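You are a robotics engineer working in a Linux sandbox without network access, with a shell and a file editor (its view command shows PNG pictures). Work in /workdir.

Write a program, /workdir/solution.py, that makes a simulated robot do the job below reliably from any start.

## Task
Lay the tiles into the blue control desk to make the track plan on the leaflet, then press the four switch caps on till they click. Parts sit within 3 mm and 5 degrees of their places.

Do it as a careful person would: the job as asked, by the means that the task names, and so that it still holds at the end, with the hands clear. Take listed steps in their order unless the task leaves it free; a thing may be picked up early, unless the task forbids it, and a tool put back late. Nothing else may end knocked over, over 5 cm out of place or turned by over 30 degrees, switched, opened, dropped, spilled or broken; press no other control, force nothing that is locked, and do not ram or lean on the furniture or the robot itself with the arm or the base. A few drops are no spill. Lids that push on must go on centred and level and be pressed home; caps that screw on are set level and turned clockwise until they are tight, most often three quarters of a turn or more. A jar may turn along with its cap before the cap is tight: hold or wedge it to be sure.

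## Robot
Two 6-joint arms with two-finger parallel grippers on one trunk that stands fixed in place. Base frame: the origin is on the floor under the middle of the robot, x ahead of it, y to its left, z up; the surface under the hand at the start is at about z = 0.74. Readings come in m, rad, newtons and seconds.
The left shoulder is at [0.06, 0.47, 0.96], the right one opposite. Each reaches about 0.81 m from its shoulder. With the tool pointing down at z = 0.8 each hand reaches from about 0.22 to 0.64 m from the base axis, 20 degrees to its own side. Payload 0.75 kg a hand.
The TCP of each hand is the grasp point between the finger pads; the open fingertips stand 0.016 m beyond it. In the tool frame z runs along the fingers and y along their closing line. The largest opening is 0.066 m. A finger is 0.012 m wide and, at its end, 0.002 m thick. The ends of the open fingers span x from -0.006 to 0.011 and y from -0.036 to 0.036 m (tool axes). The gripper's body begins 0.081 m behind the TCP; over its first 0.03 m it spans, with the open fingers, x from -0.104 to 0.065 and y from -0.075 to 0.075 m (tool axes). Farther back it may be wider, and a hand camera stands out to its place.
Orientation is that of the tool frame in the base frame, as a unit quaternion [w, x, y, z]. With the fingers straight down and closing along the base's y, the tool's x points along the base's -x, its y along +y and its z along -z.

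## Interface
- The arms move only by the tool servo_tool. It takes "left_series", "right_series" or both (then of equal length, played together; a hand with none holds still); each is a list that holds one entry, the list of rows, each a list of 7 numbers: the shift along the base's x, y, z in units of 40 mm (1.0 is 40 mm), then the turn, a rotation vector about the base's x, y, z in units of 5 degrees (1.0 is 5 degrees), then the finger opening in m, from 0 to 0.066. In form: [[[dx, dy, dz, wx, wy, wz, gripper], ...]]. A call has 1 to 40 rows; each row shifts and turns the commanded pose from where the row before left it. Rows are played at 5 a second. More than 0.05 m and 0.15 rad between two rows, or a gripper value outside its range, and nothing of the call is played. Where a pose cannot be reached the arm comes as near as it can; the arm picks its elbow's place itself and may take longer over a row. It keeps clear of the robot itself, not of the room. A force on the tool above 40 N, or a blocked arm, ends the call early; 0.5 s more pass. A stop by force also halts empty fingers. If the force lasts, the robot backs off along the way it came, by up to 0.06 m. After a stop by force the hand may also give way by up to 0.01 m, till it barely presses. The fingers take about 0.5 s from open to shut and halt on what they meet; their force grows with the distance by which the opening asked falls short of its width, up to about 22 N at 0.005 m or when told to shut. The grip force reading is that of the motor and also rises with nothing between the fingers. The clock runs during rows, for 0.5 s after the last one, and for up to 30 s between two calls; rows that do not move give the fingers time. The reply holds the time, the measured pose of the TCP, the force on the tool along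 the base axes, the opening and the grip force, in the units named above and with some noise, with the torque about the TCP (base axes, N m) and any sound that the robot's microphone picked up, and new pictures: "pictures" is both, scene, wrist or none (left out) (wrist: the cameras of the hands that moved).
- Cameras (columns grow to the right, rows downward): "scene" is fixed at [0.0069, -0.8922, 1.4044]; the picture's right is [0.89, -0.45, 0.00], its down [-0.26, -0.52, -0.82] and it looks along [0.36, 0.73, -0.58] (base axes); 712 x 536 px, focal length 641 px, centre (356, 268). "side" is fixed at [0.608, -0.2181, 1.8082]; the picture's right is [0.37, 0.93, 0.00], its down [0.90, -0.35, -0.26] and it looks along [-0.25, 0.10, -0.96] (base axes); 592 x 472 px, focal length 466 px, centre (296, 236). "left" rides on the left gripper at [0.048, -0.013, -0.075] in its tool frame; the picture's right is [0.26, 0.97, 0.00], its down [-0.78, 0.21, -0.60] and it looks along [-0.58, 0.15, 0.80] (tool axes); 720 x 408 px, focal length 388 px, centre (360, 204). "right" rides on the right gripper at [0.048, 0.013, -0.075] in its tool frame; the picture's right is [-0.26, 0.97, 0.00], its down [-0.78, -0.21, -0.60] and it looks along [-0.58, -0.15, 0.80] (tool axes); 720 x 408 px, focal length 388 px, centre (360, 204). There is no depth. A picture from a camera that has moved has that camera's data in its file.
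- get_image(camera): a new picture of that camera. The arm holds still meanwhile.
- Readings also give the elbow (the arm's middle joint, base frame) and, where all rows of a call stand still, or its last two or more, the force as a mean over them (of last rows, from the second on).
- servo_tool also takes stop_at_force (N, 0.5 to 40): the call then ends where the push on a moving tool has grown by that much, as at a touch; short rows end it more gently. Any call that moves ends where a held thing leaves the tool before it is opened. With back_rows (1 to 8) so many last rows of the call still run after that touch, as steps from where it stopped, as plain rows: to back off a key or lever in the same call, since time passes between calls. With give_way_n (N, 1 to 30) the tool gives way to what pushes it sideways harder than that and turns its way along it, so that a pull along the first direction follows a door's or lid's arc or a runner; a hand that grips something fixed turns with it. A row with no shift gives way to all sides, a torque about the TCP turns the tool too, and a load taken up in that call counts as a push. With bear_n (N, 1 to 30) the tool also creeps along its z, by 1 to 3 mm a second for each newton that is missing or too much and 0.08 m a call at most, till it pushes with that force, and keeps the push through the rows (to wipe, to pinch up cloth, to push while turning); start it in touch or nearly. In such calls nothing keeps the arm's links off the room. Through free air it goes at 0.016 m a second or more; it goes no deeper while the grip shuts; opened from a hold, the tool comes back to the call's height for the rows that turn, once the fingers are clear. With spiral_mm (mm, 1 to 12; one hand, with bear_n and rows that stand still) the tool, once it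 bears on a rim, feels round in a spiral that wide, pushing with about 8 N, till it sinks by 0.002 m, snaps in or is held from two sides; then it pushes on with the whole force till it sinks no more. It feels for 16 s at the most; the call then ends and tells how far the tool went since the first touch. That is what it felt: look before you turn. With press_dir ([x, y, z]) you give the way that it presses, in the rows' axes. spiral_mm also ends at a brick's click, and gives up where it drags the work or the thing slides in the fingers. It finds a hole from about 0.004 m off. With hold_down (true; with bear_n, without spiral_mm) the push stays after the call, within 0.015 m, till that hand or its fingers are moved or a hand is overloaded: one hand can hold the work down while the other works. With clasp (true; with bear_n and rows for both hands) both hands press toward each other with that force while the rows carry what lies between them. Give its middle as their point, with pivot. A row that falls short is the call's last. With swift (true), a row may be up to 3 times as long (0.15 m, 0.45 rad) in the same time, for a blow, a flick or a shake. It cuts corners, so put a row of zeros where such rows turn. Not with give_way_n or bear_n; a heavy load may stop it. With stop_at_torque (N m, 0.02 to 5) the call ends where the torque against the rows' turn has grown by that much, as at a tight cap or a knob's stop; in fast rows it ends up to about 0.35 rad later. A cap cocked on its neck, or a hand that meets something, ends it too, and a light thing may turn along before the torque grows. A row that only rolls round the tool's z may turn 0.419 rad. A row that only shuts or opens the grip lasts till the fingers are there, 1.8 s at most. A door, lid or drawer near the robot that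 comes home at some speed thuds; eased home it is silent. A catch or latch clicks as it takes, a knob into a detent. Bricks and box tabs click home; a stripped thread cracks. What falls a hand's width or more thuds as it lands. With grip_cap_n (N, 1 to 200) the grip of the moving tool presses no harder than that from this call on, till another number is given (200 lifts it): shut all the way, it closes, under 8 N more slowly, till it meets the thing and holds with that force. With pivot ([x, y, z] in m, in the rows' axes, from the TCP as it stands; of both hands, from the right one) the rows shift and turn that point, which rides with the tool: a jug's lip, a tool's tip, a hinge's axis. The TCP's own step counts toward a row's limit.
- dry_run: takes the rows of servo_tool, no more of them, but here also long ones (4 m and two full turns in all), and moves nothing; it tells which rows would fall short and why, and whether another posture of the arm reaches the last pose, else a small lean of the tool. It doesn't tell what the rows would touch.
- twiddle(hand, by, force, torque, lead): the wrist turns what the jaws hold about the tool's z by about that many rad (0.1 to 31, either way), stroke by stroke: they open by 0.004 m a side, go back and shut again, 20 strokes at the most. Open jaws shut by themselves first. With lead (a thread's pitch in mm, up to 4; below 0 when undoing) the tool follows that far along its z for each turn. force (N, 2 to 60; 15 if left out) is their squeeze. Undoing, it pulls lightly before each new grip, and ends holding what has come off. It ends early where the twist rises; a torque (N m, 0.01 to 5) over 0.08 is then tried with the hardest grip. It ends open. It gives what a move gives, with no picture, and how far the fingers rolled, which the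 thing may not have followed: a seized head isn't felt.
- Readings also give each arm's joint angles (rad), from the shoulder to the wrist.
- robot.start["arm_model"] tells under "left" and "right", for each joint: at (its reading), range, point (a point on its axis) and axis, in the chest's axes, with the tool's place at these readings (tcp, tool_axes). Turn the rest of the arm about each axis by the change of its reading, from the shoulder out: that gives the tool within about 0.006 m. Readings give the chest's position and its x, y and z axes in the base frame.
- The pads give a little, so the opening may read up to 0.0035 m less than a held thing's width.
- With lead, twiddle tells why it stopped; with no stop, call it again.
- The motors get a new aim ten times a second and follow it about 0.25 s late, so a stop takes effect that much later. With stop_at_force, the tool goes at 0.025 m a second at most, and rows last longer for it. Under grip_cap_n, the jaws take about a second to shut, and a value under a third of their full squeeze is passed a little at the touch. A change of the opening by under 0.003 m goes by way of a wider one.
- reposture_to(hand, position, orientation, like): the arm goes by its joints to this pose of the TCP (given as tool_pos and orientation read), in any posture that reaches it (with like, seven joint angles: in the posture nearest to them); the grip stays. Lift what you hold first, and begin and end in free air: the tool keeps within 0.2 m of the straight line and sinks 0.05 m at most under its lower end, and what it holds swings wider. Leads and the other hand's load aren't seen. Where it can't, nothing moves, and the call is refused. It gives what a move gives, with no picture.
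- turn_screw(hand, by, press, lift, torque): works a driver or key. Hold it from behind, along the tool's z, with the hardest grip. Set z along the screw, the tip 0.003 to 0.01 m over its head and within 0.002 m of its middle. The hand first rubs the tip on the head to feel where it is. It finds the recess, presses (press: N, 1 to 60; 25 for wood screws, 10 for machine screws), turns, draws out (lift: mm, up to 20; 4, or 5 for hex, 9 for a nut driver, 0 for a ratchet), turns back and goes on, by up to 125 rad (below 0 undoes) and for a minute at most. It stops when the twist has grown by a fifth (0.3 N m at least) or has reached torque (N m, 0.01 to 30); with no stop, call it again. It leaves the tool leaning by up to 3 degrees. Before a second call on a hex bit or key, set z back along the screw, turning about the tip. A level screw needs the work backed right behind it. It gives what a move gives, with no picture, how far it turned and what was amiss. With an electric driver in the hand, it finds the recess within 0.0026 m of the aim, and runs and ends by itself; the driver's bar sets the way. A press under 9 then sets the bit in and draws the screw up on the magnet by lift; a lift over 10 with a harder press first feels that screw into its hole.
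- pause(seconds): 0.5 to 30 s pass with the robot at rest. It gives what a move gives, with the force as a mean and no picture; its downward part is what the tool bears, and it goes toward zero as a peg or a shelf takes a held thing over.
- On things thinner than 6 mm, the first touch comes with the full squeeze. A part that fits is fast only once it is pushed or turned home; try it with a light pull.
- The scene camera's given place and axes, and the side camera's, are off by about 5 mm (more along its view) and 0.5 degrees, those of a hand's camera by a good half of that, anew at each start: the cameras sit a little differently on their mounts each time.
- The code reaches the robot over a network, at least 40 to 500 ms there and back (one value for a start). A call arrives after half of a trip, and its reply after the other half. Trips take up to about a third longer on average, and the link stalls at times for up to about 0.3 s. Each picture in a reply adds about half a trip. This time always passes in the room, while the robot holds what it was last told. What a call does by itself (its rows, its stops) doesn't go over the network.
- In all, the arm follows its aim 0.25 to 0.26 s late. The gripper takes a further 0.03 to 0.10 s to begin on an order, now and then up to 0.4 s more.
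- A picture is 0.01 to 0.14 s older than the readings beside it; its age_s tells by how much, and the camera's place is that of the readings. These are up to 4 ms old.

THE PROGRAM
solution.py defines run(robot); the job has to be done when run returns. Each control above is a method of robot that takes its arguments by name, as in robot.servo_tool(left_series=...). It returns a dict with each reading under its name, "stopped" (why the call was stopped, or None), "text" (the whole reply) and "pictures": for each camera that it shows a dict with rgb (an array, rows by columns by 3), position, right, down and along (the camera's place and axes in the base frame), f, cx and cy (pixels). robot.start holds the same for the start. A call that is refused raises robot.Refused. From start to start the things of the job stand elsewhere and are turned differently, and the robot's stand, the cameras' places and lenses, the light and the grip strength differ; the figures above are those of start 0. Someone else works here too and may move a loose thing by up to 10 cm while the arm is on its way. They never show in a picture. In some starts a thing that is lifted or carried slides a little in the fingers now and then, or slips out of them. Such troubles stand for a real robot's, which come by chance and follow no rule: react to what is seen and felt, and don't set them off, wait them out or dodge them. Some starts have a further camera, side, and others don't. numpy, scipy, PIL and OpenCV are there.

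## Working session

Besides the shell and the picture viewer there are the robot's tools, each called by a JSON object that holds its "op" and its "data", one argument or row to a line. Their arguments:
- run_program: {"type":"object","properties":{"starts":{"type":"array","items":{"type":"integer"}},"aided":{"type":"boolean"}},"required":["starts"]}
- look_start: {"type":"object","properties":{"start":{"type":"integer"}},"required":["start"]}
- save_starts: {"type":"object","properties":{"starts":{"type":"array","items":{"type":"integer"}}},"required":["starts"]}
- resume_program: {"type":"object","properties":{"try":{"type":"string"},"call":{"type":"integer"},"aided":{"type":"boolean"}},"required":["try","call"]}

Start 0 reads:
time_s: 0.0
left_tool_pos: [0.3413, 0.088, 0.9987]
left_orientation: [-0.004, 0.002, 1.0, 0.007]
left_wrist_force: [0.3, -0.3, -0.1]
left_wrist_torque: [0.0, -0.01, 0.02]
left_gripper_width: 0.066
left_grip_force: 0.0
left_joint angles: [0.935, 0.424, 0.0, 1.182, 0.0, 1.552, 0.932]
left_elbow: [0.1649, 0.327, 1.2089]
right_tool_pos: [0.3568, -0.2173, 1.0674]
right_orientation: [-0.005, -0.001, 1.0, -0.004]
right_wrist_force: [-0.2, -0.3, 0.7]
right_wrist_torque: [0.0, 0.04, 0.0]
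right_gripper_width: 0.066
right_grip_force: 0.1
right_joint angles: [0.705, 0.113, 0.0, 1.405, 0.0, 1.637, 0.703]
right_elbow: [0.1308, -0.4099, 1.251]
chest position: [0.0001, -0.0, 0.9601]
chest axes: [[1.0, -0.0002, 0.0], [0.0002, 1.0, 0.0], [0.0, 0.0, 1.0]]
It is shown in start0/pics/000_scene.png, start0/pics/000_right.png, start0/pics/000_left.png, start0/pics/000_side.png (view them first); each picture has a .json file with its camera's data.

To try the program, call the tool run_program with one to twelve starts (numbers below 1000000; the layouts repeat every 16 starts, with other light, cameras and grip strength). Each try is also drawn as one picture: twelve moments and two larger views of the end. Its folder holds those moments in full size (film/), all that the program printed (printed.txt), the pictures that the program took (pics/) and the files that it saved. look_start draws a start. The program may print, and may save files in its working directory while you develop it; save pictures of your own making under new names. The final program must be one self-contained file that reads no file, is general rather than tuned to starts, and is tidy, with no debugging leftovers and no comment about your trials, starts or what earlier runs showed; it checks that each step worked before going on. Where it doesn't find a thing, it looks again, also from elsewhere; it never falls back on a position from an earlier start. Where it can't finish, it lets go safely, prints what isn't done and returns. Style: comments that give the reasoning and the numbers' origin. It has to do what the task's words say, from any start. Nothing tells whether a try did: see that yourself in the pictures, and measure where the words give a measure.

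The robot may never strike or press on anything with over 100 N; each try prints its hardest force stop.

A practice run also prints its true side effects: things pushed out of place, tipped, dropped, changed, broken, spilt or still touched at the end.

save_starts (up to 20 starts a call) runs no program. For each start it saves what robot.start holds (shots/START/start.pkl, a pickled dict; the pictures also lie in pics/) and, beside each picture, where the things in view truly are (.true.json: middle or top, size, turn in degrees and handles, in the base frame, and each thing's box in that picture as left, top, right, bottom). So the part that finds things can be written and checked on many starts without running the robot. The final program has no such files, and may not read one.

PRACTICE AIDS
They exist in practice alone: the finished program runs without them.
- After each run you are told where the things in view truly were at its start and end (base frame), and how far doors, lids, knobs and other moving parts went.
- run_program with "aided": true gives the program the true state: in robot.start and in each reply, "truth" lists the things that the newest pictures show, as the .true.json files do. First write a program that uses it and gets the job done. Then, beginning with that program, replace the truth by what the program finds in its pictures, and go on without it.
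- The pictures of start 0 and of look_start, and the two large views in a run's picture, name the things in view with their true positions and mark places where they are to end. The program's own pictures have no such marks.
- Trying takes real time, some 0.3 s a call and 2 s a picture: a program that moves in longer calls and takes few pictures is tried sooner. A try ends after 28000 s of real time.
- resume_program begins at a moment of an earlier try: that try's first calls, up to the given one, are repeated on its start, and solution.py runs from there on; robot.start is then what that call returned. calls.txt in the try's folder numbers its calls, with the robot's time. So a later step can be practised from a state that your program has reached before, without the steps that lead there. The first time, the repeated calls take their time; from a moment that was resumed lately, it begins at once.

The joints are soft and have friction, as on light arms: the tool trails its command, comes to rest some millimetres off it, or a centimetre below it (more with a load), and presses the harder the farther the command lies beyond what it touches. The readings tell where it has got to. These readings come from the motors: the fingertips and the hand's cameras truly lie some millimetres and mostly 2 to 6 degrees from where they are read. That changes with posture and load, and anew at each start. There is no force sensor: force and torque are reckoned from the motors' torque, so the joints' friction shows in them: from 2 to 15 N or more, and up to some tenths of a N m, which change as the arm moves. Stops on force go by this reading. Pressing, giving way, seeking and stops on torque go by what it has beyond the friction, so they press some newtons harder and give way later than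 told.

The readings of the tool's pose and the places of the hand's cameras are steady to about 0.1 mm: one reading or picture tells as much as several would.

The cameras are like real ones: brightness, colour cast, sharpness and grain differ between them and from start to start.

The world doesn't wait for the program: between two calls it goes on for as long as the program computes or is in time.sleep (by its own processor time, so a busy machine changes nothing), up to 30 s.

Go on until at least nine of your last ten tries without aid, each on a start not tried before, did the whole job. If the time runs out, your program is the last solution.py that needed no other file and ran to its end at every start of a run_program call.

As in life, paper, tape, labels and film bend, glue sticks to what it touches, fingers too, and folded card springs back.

```bash
cd /workdir && ls -laR . | head -60 && cat start0/pics/*.json; nproc; free -g; python3 --version
```

```text
.:
total 16
drwxr-xr-x  4 agent agent 4096 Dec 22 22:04 .
drwxr-xr-x 22 root  root  4096 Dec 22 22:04 ..
drwxr-xr-x  2 agent agent 4096 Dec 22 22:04 pics
drwxr-xr-x  3 agent agent 4096 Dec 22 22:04 start0

./pics:
total 8
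drwxr-xr-x 2 agent agent 4096 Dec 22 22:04 .
drwxr-xr-x 4 agent agent 4096 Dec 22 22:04 ..

./start0:
total 12
drwxr-xr-x 3 agent agent 4096 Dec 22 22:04 .
drwxr-xr-x 4 agent agent 4096 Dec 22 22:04 ..
drwxr-xr-x 2 agent agent 4096 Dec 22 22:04 pics

./start0/pics:
total 2072
drwxr-xr-x 2 agent agent   4096 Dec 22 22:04 .
drwxr-xr-x 3 agent agent   4096 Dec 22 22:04 ..
-rw-r--r-- 1 agent agent    197 Jan  1  1970 000_left.json
-rw-r--r-- 1 agent agent 456113 Jan  1  1970 000_left.png
-rw-r--r-- 1 agent agent    200 Jan  1  1970 000_right.json
-rw-r--r-- 1 agent agent 446862 Jan  1  1970 000_right.png
-rw-r--r-- 1 agent agent    198 Jan  1  1970 000_scene.json
-rw-r--r-- 1 agent agent 676598 Jan  1  1970 000_scene.png
-rw-r--r-- 1 agent agent    197 Jan  1  1970 000_side.json
-rw-r--r-- 1 agent agent 504397 Jan  1  1970 000_side.png
{"position": [0.293, 0.0739, 1.0742], "right": [-0.2518, 0.9677, 0.0141], "down": [0.7816, 0.1947, 0.5926], "along": [0.5707, 0.1603, -0.8053], "f": 387.5, "cx": 360.0, "cy": 204.0, "age_s": 0.044}{"position": [0.3094, -0.2048, 1.1424], "right": [0.2552, 0.9668, -0.0127], "down": [0.7823, -0.1988, 0.5903], "along": [0.5682, -0.1605, -0.807], "f": 387.5, "cx": 360.0, "cy": 204.0, "age_s": 0.053}{"position": [0.0069, -0.8922, 1.4044], "right": [0.8946, -0.4468, 0.0], "down": [-0.2585, -0.5176, -0.8156], "along": [0.3644, 0.7297, -0.5786], "f": 640.8, "cx": 356.0, "cy": 268.0, "age_s": 0.05}{"position": [0.608, -0.2181, 1.8082], "right": [0.3671, 0.9302, 0.0], "down": [0.8973, -0.3541, -0.2635], "along": [-0.2451, 0.0967, -0.9647], "f": 465.9, "cx": 296.0, "cy": 236.0, "age_s": 0.043}2
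               total        used        free      shared  buff/cache   available
Mem:               3           0           3           0           0           3
Swap:              0           0           0
Python 3.13.15
```

View /workdir/start0/pics/000_scene.png

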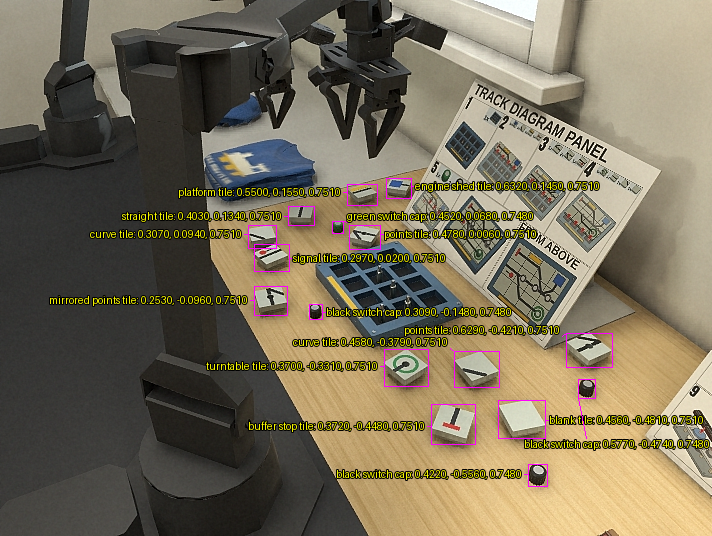

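View /workdir/start0/pics/000_right.png

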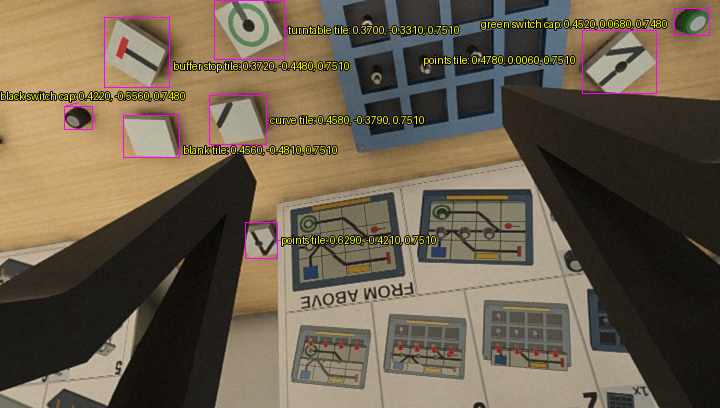

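View /workdir/start0/pics/000_left.png

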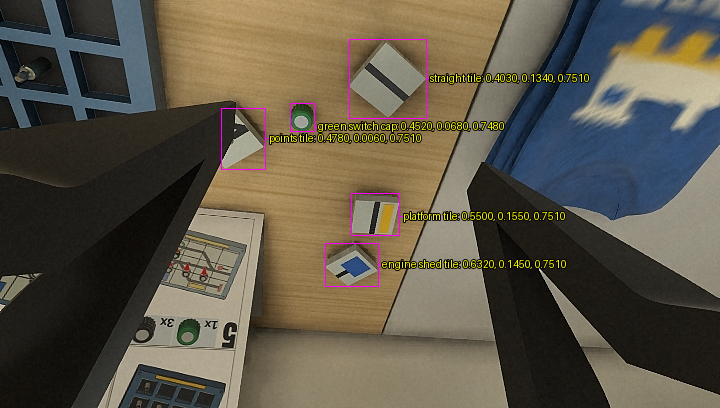

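View /workdir/start0/pics/000_side.png

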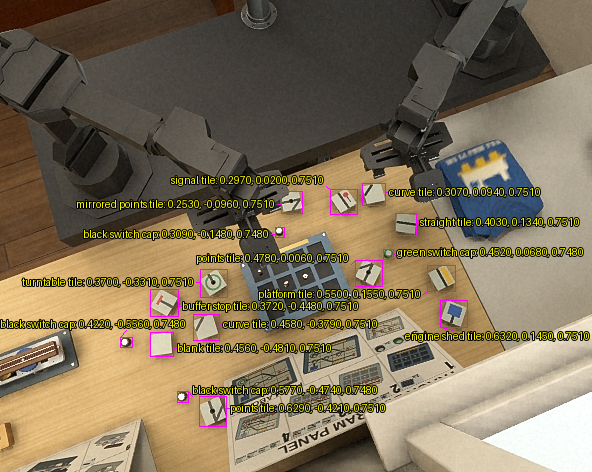

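{"op": "save_starts", "data": {
  "starts": [0,1,2,3,4,5,6,7,8,9,10,11,12,13,14,15]
}}

```text
shots/0: start.pkl, pics/000_scene.true.json, pics/000_right.true.json, pics/000_left.true.json, pics/000_side.true.json
shots/1: start.pkl, pics/000_scene.true.json, pics/000_right.true.json, pics/000_left.true.json, pics/000_side.true.json
shots/2: start.pkl, pics/000_scene.true.json, pics/000_right.true.json, pics/000_left.true.json, pics/000_side.true.json
shots/3: start.pkl, pics/000_scene.true.json, pics/000_right.true.json, pics/000_left.true.json, pics/000_side.true.json
shots/4: start.pkl, pics/000_scene.true.json, pics/000_right.true.json, pics/000_left.true.json, pics/000_side.true.json
shots/5: start.pkl, pics/000_scene.true.json, pics/000_right.true.json, pics/000_left.true.json, pics/000_side.true.json
shots/6: start.pkl, pics/000_scene.true.json, pics/000_right.true.json, pics/000_left.true.json, pics/000_side.true.json
shots/7: start.pkl, pics/000_scene.true.json, pics/000_right.true.json, pics/000_left.true.json, pics/000_side.true.json
shots/8: start.pkl, pics/000_scene.true.json, pics/000_right.true.json, pics/000_left.true.json, pics/000_side.true.json
shots/9: start.pkl, pics/000_scene.true.json, pics/000_right.true.json, pics/000_left.true.json, pics/000_side.true.json
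shots/10: start.pkl, pics/000_scene.true.json, pics/000_right.true.json, pics/000_left.true.json, pics/000_side.true.json
shots/11: start.pkl, pics/000_scene.true.json, pics/000_right.true.json, pics/000_left.true.json, pics/000_side.true.json
shots/12: start.pkl, pics/000_scene.true.json, pics/000_right.true.json, pics/000_left.true.json, pics/000_side.true.json
shots/13: start.pkl, pics/000_scene.true.json, pics/000_right.true.json, pics/000_left.true.json, pics/000_side.true.json
shots/14: start.pkl, pics/000_scene.true.json, pics/000_right.true.json, pics/000_left.true.json, pics/000_side.true.json
shots/15: start.pkl, pics/000_scene.true.json, pics/000_right.true.json, pics/000_left.true.json, pics/000_side.true.json
```

```bash
cd /workdir && ls -la shots/0 shots/0/pics && cat shots/0/pics/000_side.true.json && python3 -c "
import pickle
s=pickle.load(open('shots/0/start.pkl','rb'))
for k,v in s.items():
    if k=='pictures':
        for c,p in v.items(): print(c,{kk:(vv.shape if kk=='rgb' else vv) for kk,vv in p.items()})
    else: print(k,':',v)
"; pip list 2>/dev/null
```

```text
shots/0:
total 3676
drwxr-xr-x  3 agent agent    4096 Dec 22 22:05 .
drwxr-xr-x 18 agent agent    4096 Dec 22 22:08 ..
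drwxr-xr-x  2 agent agent    4096 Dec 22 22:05 pics
-rw-r--r--  1 agent agent 3750830 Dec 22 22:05 start.pkl

shots/0/pics:
total 2084
drwxr-xr-x 2 agent agent   4096 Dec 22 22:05 .
drwxr-xr-x 3 agent agent   4096 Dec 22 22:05 ..
-rw-r--r-- 1 agent agent    197 Jan  1  1970 000_left.json
-rw-r--r-- 1 agent agent 470666 Jan  1  1970 000_left.png
-rw-r--r-- 1 agent agent   2500 Jan  1  1970 000_left.true.json
-rw-r--r-- 1 agent agent    200 Jan  1  1970 000_right.json
-rw-r--r-- 1 agent agent 451609 Jan  1  1970 000_right.png
-rw-r--r-- 1 agent agent   2575 Jan  1  1970 000_right.true.json
-rw-r--r-- 1 agent agent    198 Jan  1  1970 000_scene.json
-rw-r--r-- 1 agent agent 664701 Jan  1  1970 000_scene.png
-rw-r--r-- 1 agent agent   2820 Jan  1  1970 000_scene.true.json
-rw-r--r-- 1 agent agent    197 Jan  1  1970 000_side.json
-rw-r--r-- 1 agent agent 497974 Jan  1  1970 000_side.png
-rw-r--r-- 1 agent agent   2820 Jan  1  1970 000_side.true.json
{"time_s": 0.0, "things": [{"name": "buffer stop tile", "centre": [0.372, -0.448, 0.751], "size": [0.045, 0.045, 0.022], "yaw": -139.0, "tilt": 0, "foot_top_z": [0.74, 0.762], "box": [150, 289, 178, 316]}, {"name": "platform tile", "centre": [0.55, 0.155, 0.751], "size": [0.045, 0.045, 0.022], "yaw": 4.0, "tilt": 0, "foot_top_z": [0.74, 0.762], "box": [427, 265, 455, 291]}, {"name": "curve tile", "centre": [0.458, -0.379, 0.751], "size": [0.045, 0.045, 0.022], "yaw": 88.0, "tilt": 0, "foot_top_z": [0.74, 0.762], "box": [193, 314, 219, 340]}, {"name": "engine shed tile", "centre": [0.632, 0.145, 0.751], "size": [0.045, 0.045, 0.022], "yaw": 136.0, "tilt": 0, "foot_top_z": [0.74, 0.762], "box": [440, 300, 467, 327]}, {"name": "signal tile", "centre": [0.297, 0.02, 0.751], "size": [0.045, 0.045, 0.022], "yaw": -169.0, "tilt": 0, "foot_top_z":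 [0.74, 0.762], "box": [330, 189, 357, 214]}, {"name": "points tile", "centre": [0.629, -0.421, 0.751], "size": [0.045, 0.045, 0.022], "yaw": -179.0, "tilt": 0, "foot_top_z": [0.74, 0.762], "box": [199, 396, 226, 426]}, {"name": "points tile", "centre": [0.478, 0.006, 0.751], "size": [0.045, 0.045, 0.022], "yaw": -49.0, "tilt": 0, "foot_top_z": [0.74, 0.762], "box": [355, 260, 382, 286]}, {"name": "mirrored points tile", "centre": [0.253, -0.096, 0.751], "size": [0.045, 0.045, 0.022], "yaw": -100.0, "tilt": 0, "foot_top_z": [0.74, 0.762], "box": [281, 191, 302, 213]}, {"name": "blank tile", "centre": [0.456, -0.481, 0.751], "size": [0.045, 0.045, 0.022], "yaw": 76.0, "tilt": 0, "foot_top_z": [0.74, 0.762], "box": [150, 332, 173, 356]}, {"name": "curve tile", "centre": [0.307, 0.094, 0.751], "size": [0.045, 0.045, 0.022], "yaw": 80.0, "tilt": 0, "foot_top_z": [0.74, 0.762], "box": [362, 183, 385, 205]}, {"name": "straight tile", "centre": [0.403, 0.134, 0.751], "size": [0.045, 0.045, 0.022], "yaw": -120.0, "tilt": 0, "foot_top_z": [0.74, 0.762], "box": [395, 213, 416, 235]}, {"name": "turntable tile", "centre": [0.37, -0.331, 0.751], "size": [0.045, 0.045, 0.022], "yaw": 12.0, "tilt": 0, "foot_top_z": [0.74, 0.762], "box": [200, 269, 227, 297]}, {"name": "black switch cap", "centre": [0.309, -0.148, 0.748], "size": [0.02, 0.02, 0.016], "yaw": -178.0, "tilt": 0, "foot_top_z": [0.74, 0.756], "box": [275, 227, 284, 237]}, {"name": "black switch cap", "centre": [0.422, -0.556, 0.748], "size": [0.02, 0.02, 0.016], "yaw": 11.0, "tilt": 0, "foot_top_z": [0.74, 0.756], "box": [120, 337, 132, 347]}, {"name": "black switch cap", "centre": [0.577, -0.474, 0.748], "size": [0.02, 0.02, 0.016], "yaw": 151.0, "tilt": 0, "foot_top_z": [0.74, 0.756], "box": [177, 391, 188, 402]}, {"name":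 "green switch cap", "centre": [0.452, 0.068, 0.748], "size": [0.02, 0.02, 0.016], "yaw": -103.0, "tilt": 0, "foot_top_z": [0.74, 0.756], "box": [383, 249, 393, 259]}]}stopped : None
text : time_s: 0.0
left_tool_pos: [0.3413, 0.088, 0.9987]
left_orientation: [-0.004, 0.002, 1.0, 0.007]
left_wrist_force: [0.3, -0.3, -0.1]
left_wrist_torque: [0.0, -0.01, 0.02]
left_gripper_width: 0.066
left_grip_force: 0.0
left_joint angles: [0.935, 0.424, 0.0, 1.182, 0.0, 1.552, 0.932]
left_elbow: [0.1649, 0.327, 1.2089]
right_tool_pos: [0.3568, -0.2173, 1.0674]
right_orientation: [-0.005, -0.001, 1.0, -0.004]
right_wrist_force: [-0.2, -0.3, 0.7]
right_wrist_torque: [0.0, 0.04, 0.0]
right_gripper_width: 0.066
right_grip_force: 0.1
right_joint angles: [0.705, 0.113, 0.0, 1.405, 0.0, 1.637, 0.703]
right_elbow: [0.1308, -0.4099, 1.251]
chest position: [0.0001, -0.0, 0.9601]
chest axes: [[1.0, -0.0002, 0.0], [0.0002, 1.0, 0.0], [0.0, 0.0, 1.0]]
time_s : 0.0
left_tool_pos : [0.3413, 0.088, 0.9987]
left_orientation : [-0.004, 0.002, 1.0, 0.007]
left_wrist_force : [0.3, -0.3, -0.1]
left_wrist_torque : [0.0, -0.01, 0.02]
left_gripper_width : 0.066
left_grip_force : 0.0
left_joint angles : [0.935, 0.424, 0.0, 1.182, 0.0, 1.552, 0.932]
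left_elbow : [0.1649, 0.327, 1.2089]
right_tool_pos : [0.3568, -0.2173, 1.0674]
right_orientation : [-0.005, -0.001, 1.0, -0.004]
right_wrist_force : [-0.2, -0.3, 0.7]
right_wrist_torque : [0.0, 0.04, 0.0]
right_gripper_width : 0.066
right_grip_force : 0.1
right_joint angles : [0.705, 0.113, 0.0, 1.405, 0.0, 1.637, 0.703]
right_elbow : [0.1308, -0.4099, 1.251]
chest position : [0.0001, -0.0, 0.9601]
chest axes : [[1.0, -0.0002, 0.0], [0.0002, 1.0, 0.0], [0.0, 0.0, 1.0]]
scene {'position': array([ 0.0069, -0.8922,  1.4044]), 'right': array([ 0.8946, -0.4468,  0.    ]), 'down': array([-0.2585, -0.5176, -0.8156]), 'along': array([ 0.3644,  0.7297, -0.5786]), 'f': 640.8, 'cx': 356.0, 'cy': 268.0, 'age_s': 0.05, 'rgb': (536, 712, 3)}
right {'position': array([ 0.3094, -0.2048,  1.1424]), 'right': array([ 0.2552,  0.9668, -0.0127]), 'down': array([ 0.7823, -0.1988,  0.5903]), 'along': array([ 0.5682, -0.1605, -0.807 ]), 'f': 387.5, 'cx': 360.0, 'cy': 204.0, 'age_s': 0.053, 'rgb': (408, 720, 3)}
left {'position': array([0.293 , 0.0739, 1.0742]), 'right': array([-0.2518,  0.9677,  0.0141]), 'down': array([0.7816, 0.1947, 0.5926]), 'along': array([ 0.5707,  0.1603, -0.8053]), 'f': 387.5, 'cx': 360.0, 'cy': 204.0, 'age_s': 0.044, 'rgb': (408, 720, 3)}
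side {'position': array([ 0.608 , -0.2181,  1.8082]), 'right': array([0.3671, 0.9302, 0.    ]), 'down': array([ 0.8973, -0.3541, -0.2635]), 'along': array([-0.2451,  0.0967, -0.9647]), 'f': 465.9, 'cx': 296.0, 'cy': 236.0, 'age_s': 0.043, 'rgb': (472, 592, 3)}
arm_model : {'left': {'at': [0.93637, 0.42412, 0.0, 1.18211, -0.00035, 1.5516, 0.93218], 'range': [[-3.05433, 3.05433], [-1.81514, 1.22173], [0.0, 0.0], [0.03491, 3.10669], [-3.05433, 3.05433], [-1.8326, 2.19911], [-3.05433, 3.05433]], 'point': [[0.06, 0.47, -0.0481], [0.06, 0.47, 0.0], [0.06, 0.47, 0.0], [0.1653, 0.3269, 0.2489], [0.2838, 0.1659, 0.2418], [0.3431, 0.0854, 0.2383], [0.3421, 0.0868, 0.1335]], 'axis': [[0.0, 0.0, -1.0], [0.8054, 0.5928, 0.0], [0.0, 0.0, 0.0], [0.8054, 0.5928, 0.0], [-0.5924, 0.8049, 0.0355], [0.8054, 0.5928, 0.0003], [0.0094, -0.0133, 0.9999]], 'slides': [False, False, False, False, False, False, False], 'tcp': [0.3413, 0.0881, 0.0386], 'tool_axes': [[-1.0, 0.0034, 0.0087], [0.0035, 0.9999, 0.0133], [-0.0086, 0.0133, -0.9999]]}, 'right': {'at': [0.70529, 0.11345, 0.0, 1.40534, 0.0007, 1.63782, 0.70319], 'range': [[-3.05433, 3.05433], [-1.81514, 1.22173], [0.0, 0.0], [0.03491, 3.10669], [-3.05433, 3.05433], [-1.8326, 2.19911], [-3.05433, 3.05433]], 'point': [[0.06, -0.47, -0.048], [0.06, -0.47, 0.0], [0.06, -0.47, 0.0], [0.1309, -0.4096, 0.2913], [0.283, -0.2801, 0.3017], [0.359, -0.2154, 0.3069], [0.3578, -0.2164, 0.2022]], 'axis': [[0.0, 0.0, 1.0], [-0.6483, 0.7614, 0.0], [0.0, 0.0, 0.0], [-0.6483, 0.7614, 0.0], [0.7603, 0.6474, 0.052], [-0.6483, 0.7614, 0.0007], [-0.012, -0.0092, -0.9999]], 'slides': [False, False, False, False, False, False, False], 'tcp': [0.3567, -0.2172, 0.1072], 'tool_axes': [[-0.9999, -0.0014, 0.0112], [-0.0015, 1.0, -0.0092], [-0.0112, -0.0092, -0.9999]]}}
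```

```bash
cd /workdir && mkdir -p v && python3 -c "
import cv2,numpy as np,scipy,PIL
print(cv2.__version__,np.__version__,scipy.__version__)
for cam in ['scene','side']:
  for k in range(4):
    ims=[cv2.imread(f'shots/{s}/pics/000_{cam}.png') for s in range(4*k,4*k+4)]
    print([i.shape for i in ims])
    ims=[cv2.resize(i,(800,600)) for i in ims]
    cv2.imwrite(f'v/m_{cam}{k}.png',np.vstack([np.hstack(ims[:2]),np.hstack(ims[2:])]))
"; for s in 0 1 2 3 4 5 6 7 8 9 10 11 12 13 14 15; do cat shots/$s/pics/000_scene.json; echo; done;  for s in 0 1 2 3 4 5 6 7 8 9 10 11 12 13 14 15; do cat shots/$s/pics/000_side.json; echo; done; for s in 0 1 2 3 4 5 6 7 8 9 10 11 12 13 14 15; do cat shots/$s/pics/000_left.json; echo; done
```

```text
4.12.0 2.3.5 1.16.1
[(536, 712, 3), (536, 712, 3), (536, 712, 3), (536, 712, 3)]
[(536, 712, 3), (536, 712, 3), (536, 712, 3), (536, 712, 3)]
[(536, 712, 3), (536, 712, 3), (536, 712, 3), (536, 712, 3)]
[(536, 712, 3), (536, 712, 3), (536, 712, 3), (536, 712, 3)]
[(472, 592, 3), (472, 592, 3), (472, 592, 3), (472, 592, 3)]
[(472, 592, 3), (472, 592, 3), (472, 592, 3), (472, 592, 3)]
[(472, 592, 3), (472, 592, 3), (472, 592, 3), (472, 592, 3)]
[(472, 592, 3), (472, 592, 3), (472, 592, 3), (472, 592, 3)]
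{"position": [0.0069, -0.8922, 1.4044], "right": [0.8946, -0.4468, 0.0], "down": [-0.2585, -0.5176, -0.8156], "along": [0.3644, 0.7297, -0.5786], "f": 640.8, "cx": 356.0, "cy": 268.0, "age_s": 0.05}
{"position": [-0.101, 0.4214, 1.6097], "right": [-0.7903, -0.6128, 0.0], "down": [-0.476, 0.6138, -0.6298], "along": [0.3859, -0.4977, -0.7767], "f": 736.3, "cx": 356.0, "cy": 268.0, "age_s": 0.055}
{"position": [0.6303, 0.3267, 1.6716], "right": [-0.8007, 0.5991, 0.0], "down": [0.538, 0.7191, -0.4399], "along": [-0.2635, -0.3522, -0.8981], "f": 569.0, "cx": 356.0, "cy": 268.0, "age_s": 0.042}
{"position": [0.5952, 0.9849, 1.6037], "right": [-0.9869, 0.1614, 0.0], "down": [0.0992, 0.6064, -0.789], "along": [-0.1273, -0.7786, -0.6144], "f": 736.3, "cx": 356.0, "cy": 268.0, "age_s": 0.045}
{"position": [0.2024, 0.6801, 1.9018], "right": [-0.9674, -0.2532, 0.0], "down": [-0.2117, 0.8089, -0.5485], "along": [0.1389, -0.5306, -0.8361], "f": 736.3, "cx": 356.0, "cy": 268.0, "age_s": 0.044}
{"position": [0.0583, -0.8134, 1.4416], "right": [0.7966, -0.6045, 0.0], "down": [-0.3764, -0.496, -0.7825], "along": [0.473, 0.6234, -0.6227], "f": 736.3, "cx": 356.0, "cy": 268.0, "age_s": 0.024}
{"position": [-0.0042, 0.4355, 1.6207], "right": [-0.6958, -0.7182, 0.0], "down": [-0.5767, 0.5587, -0.5961], "along": [0.4282, -0.4148, -0.8029], "f": 682.6, "cx": 356.0, "cy": 268.0, "age_s": 0.093}
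{"position": [-0.0215, 0.4127, 1.6914], "right": [-0.7197, -0.6942, 0.0], "down": [-0.5869, 0.6085, -0.5341], "along": [0.3708, -0.3844, -0.8454], "f": 657.0, "cx": 356.0, "cy": 268.0, "age_s": 0.048}
{"position": [-0.0348, -0.8317, 1.3566], "right": [0.7607, -0.6492, 0.0], "down": [-0.3464, -0.4059, -0.8457], "along": [0.549, 0.6433, -0.5337], "f": 667.0, "cx": 356.0, "cy": 268.0, "age_s": 0.044}
{"position": [0.4699, -1.0968, 1.7867], "right": [0.9899, 0.1415, 0.0], "down": [0.1045, -0.7315, -0.6738], "along": [-0.0953, 0.667, -0.7389], "f": 736.3, "cx": 356.0, "cy": 268.0, "age_s": 0.049}
{"position": [0.1289, -0.865, 1.554], "right": [0.9102, -0.4141, 0.0], "down": [-0.2819, -0.6195, -0.7326], "along": [0.3034, 0.6668, -0.6806], "f": 583.3, "cx": 356.0, "cy": 268.0, "age_s": 0.033}
{"position": [0.0911, -0.8727, 1.5347], "right": [0.9334, -0.3588, 0.0], "down": [-0.2402, -0.6249, -0.7428], "along": [0.2665, 0.6933, -0.6695], "f": 634.5, "cx": 356.0, "cy": 268.0, "age_s": 0.019}
{"position": [0.6626, 0.8375, 1.8134], "right": [-0.9503, 0.3114, 0.0], "down": [0.2396, 0.7311, -0.6389], "along": [-0.1989, -0.6071, -0.7693], "f": 736.3, "cx": 356.0, "cy": 268.0, "age_s": 0.085}
{"position": [0.0873, -0.8223, 1.4151], "right": [0.9289, -0.3702, 0.0], "down": [-0.2301, -0.5774, -0.7833], "along": [0.29, 0.7277, -0.6216], "f": 631.1, "cx": 356.0, "cy": 268.0, "age_s": 0.063}
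{"position": [0.0833, -1.0632, 1.6045], "right": [0.9181, -0.3964, 0.0], "down": [-0.2324, -0.5383, -0.81], "along": [0.3211, 0.7437, -0.5864], "f": 736.3, "cx": 356.0, "cy": 268.0, "age_s": 0.083}
{"position": [0.5021, 0.5256, 1.6246], "right": [-0.9597, 0.281, 0.0], "down": [0.2323, 0.7934, -0.5626], "along": [-0.1581, -0.5399, -0.8267], "f": 583.2, "cx": 356.0, "cy": 268.0, "age_s": 0.126}
{"position": [0.608, -0.2181, 1.8082], "right": [0.3671, 0.9302, 0.0], "down": [0.8973, -0.3541, -0.2635], "along": [-0.2451, 0.0967, -0.9647], "f": 465.9, "cx": 296.0, "cy": 236.0, "age_s": 0.043}
{"position": [0.0467, -0.1835, 1.8444], "right": [0.2617, -0.9651, 0.0], "down": [-0.9365, -0.254, -0.2416], "along": [0.2332, 0.0632, -0.9704], "f": 614.0, "cx": 296.0, "cy": 236.0, "age_s": 0.037}
{"position": [0.1663, -0.0422, 1.819], "right": [0.0987, -0.9951, 0.0], "down": [-0.9841, -0.0976, -0.1484], "along": [0.1476, 0.0146, -0.9889], "f": 449.0, "cx": 296.0, "cy": 236.0, "age_s": 0.044}
{"position": [0.1472, 0.7905, 1.1023], "right": [-0.9115, -0.4113, 0.0], "down": [-0.1166, 0.2584, -0.959], "along": [0.3944, -0.8741, -0.2835], "f": 588.5, "cx": 296.0, "cy": 236.0, "age_s": 0.02}
{"position": [0.05, 0.7265, 1.1643], "right": [-0.8644, -0.5028, 0.0], "down": [-0.1922, 0.3304, -0.9241], "along": [0.4647, -0.7988, -0.3822], "f": 648.4, "cx": 296.0, "cy": 236.0, "age_s": 0.02}
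{"position": [0.0803, -0.1987, 1.7638], "right": [0.2673, -0.9636, 0.0], "down": [-0.8842, -0.2453, -0.3975], "along": [0.383, 0.1062, -0.9176], "f": 501.6, "cx": 296.0, "cy": 236.0, "age_s": 0.045}
{"position": [-0.0098, -0.2765, 2.1179], "right": [0.5349, -0.8449, 0.0], "down": [-0.7635, -0.4834, -0.4283], "along": [0.3618, 0.2291, -0.9037], "f": 648.4, "cx": 296.0, "cy": 236.0, "age_s": 0.105}
{"position": [0.5492, 0.2571, 2.1954], "right": [-0.9185, 0.3955, 0.0], "down": [0.3887, 0.9028, -0.1837], "along": [-0.0727, -0.1688, -0.983], "f": 648.4, "cx": 296.0, "cy": 236.0, "age_s": 0.042}
{"position": [-0.0685, -0.1138, 2.0695], "right": [-0.0778, -0.997, 0.0], "down": [-0.9162, 0.0715, -0.3943], "along": [0.3931, -0.0307, -0.919], "f": 648.4, "cx": 296.0, "cy": 236.0, "age_s": 0.017}
{"position": [0.0825, -0.2917, 1.8219], "right": [0.3518, -0.9361, 0.0], "down": [-0.9059, -0.3405, -0.2517], "along": [0.2356, 0.0886, -0.9678], "f": 585.0, "cx": 296.0, "cy": 236.0, "age_s": 0.052}
{"position": [-0.057, -0.4304, 2.1521], "right": [0.601, -0.7992, 0.0], "down": [-0.7194, -0.541, -0.4356], "along": [0.3482, 0.2618, -0.9001], "f": 648.4, "cx": 296.0, "cy": 236.0, "age_s": 0.026}
{"position": [0.1404, 0.0384, 1.8509], "right": [-0.5297, -0.8482, 0.0], "down": [-0.8275, 0.5168, -0.2195], "along": [0.1862, -0.1163, -0.9756], "f": 532.3, "cx": 296.0, "cy": 236.0, "age_s": 0.024}
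{"position": [-0.2446, -0.9998, 2.0943], "right": [0.8181, -0.5751, 0.0], "down": [-0.4222, -0.6005, -0.6791], "along": [0.3906, 0.5556, -0.734], "f": 648.4, "cx": 296.0, "cy": 236.0, "age_s": 0.067}
{"position": [0.4654, -0.0397, 1.8606], "right": [-0.1319, 0.9913, 0.0], "down": [0.9808, 0.1305, -0.1449], "along": [-0.1437, -0.0191, -0.9894], "f": 581.3, "cx": 296.0, "cy": 236.0, "age_s": 0.077}
{"position": [-0.0532, 0.0885, 2.0873], "right": [-0.1943, -0.9809, 0.0], "down": [-0.9073, 0.1797, -0.38], "along": [0.3728, -0.0739, -0.925], "f": 648.4, "cx": 296.0, "cy": 236.0, "age_s": 0.044}
{"position": [-0.0805, -0.3246, 2.1297], "right": [0.3367, -0.9416, 0.0], "down": [-0.8703, -0.3112, -0.3817], "along": [0.3594, 0.1285, -0.9243], "f": 648.4, "cx": 296.0, "cy": 236.0, "age_s": 0.112}
{"position": [0.293, 0.0739, 1.0742], "right": [-0.2518, 0.9677, 0.0141], "down": [0.7816, 0.1947, 0.5926], "along": [0.5707, 0.1603, -0.8053], "f": 387.5, "cx": 360.0, "cy": 204.0, "age_s": 0.044}
{"position": [0.3237, 0.1793, 1.0686], "right": [-0.2531, 0.9674, 0.0116], "down": [0.7835, 0.1979, 0.5891], "along": [0.5675, 0.1582, -0.808], "f": 387.5, "cx": 360.0, "cy": 204.0, "age_s": 0.044}
{"position": [0.2863, 0.2389, 1.0922], "right": [-0.253, 0.9674, 0.0113], "down": [0.7818, 0.1976, 0.5913], "along": [0.5699, 0.1585, -0.8063], "f": 387.5, "cx": 360.0, "cy": 204.0, "age_s": 0.044}
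{"position": [0.3251, 0.2973, 1.071], "right": [-0.2516, 0.9678, 0.0091], "down": [0.7815, 0.1976, 0.5919], "along": [0.5711, 0.156, -0.806], "f": 387.5, "cx": 360.0, "cy": 204.0, "age_s": 0.034}
{"position": [0.293, 0.2272, 1.1234], "right": [-0.2532, 0.9673, 0.0145], "down": [0.7831, 0.1961, 0.5902], "along": [0.568, 0.1607, -0.8072], "f": 387.5, "cx": 360.0, "cy": 204.0, "age_s": 0.026}
{"position": [0.2815, 0.1133, 1.0898], "right": [-0.2505, 0.9681, 0.0099], "down": [0.7826, 0.1965, 0.5906], "along": [0.5699, 0.1557, -0.8069], "f": 387.5, "cx": 360.0, "cy": 204.0, "age_s": 0.023}
{"position": [0.3875, 0.3415, 1.133], "right": [-0.2544, 0.967, 0.006], "down": [0.7844, 0.2027, 0.5861], "along": [0.5656, 0.1538, -0.8102], "f": 387.5, "cx": 360.0, "cy": 204.0, "age_s": 0.091}
{"position": [0.4193, 0.3643, 1.0865], "right": [-0.2531, 0.9674, 0.0092], "down": [0.7857, 0.2, 0.5853], "along": [0.5644, 0.1552, -0.8107], "f": 387.5, "cx": 360.0, "cy": 204.0, "age_s": 0.033}
{"position": [0.2262, 0.0788, 1.1369], "right": [-0.2546, 0.9669, 0.0149], "down": [0.7816, 0.1966, 0.592], "along": [0.5695, 0.1625, -0.8057], "f": 387.5, "cx": 360.0, "cy": 204.0, "age_s": 0.047}
{"position": [0.2266, 0.0792, 1.1565], "right": [-0.2535, 0.9671, 0.0158], "down": [0.7821, 0.1953, 0.5918], "along": [0.5693, 0.1624, -0.8059], "f": 387.5, "cx": 360.0, "cy": 204.0, "age_s": 0.051}
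{"position": [0.3141, 0.1952, 1.0978], "right": [-0.254, 0.9671, 0.0109], "down": [0.7822, 0.1988, 0.5904], "along": [0.5688, 0.1584, -0.807], "f": 387.5, "cx": 360.0, "cy": 204.0, "age_s": 0.05}
{"position": [0.2655, 0.1517, 1.1345], "right": [-0.2536, 0.9672, 0.0159], "down": [0.7819, 0.1952, 0.5921], "along": [0.5696, 0.1626, -0.8057], "f": 387.5, "cx": 360.0, "cy": 204.0, "age_s": 0.037}
{"position": [0.3877, 0.2362, 1.0731], "right": [-0.2534, 0.9674, 0.0116], "down": [0.7849, 0.1986, 0.587], "along": [0.5655, 0.1578, -0.8095], "f": 387.5, "cx": 360.0, "cy": 204.0, "age_s": 0.046}
{"position": [0.3025, 0.2141, 1.0857], "right": [-0.2542, 0.9671, 0.0145], "down": [0.7843, 0.1974, 0.588], "along": [0.5658, 0.1608, -0.8087], "f": 387.5, "cx": 360.0, "cy": 204.0, "age_s": 0.028}
{"position": [0.4302, 0.3465, 1.0665], "right": [-0.2514, 0.9678, 0.0078], "down": [0.7852, 0.1993, 0.5862], "along": [0.5657, 0.1535, -0.8102], "f": 387.5, "cx": 360.0, "cy": 204.0, "age_s": 0.029}
{"position": [0.3197, 0.185, 1.0888], "right": [-0.2528, 0.9674, 0.0129], "down": [0.7832, 0.1969, 0.5898], "along": [0.568, 0.1593, -0.8074], "f": 387.5, "cx": 360.0, "cy": 204.0, "age_s": 0.116}
```

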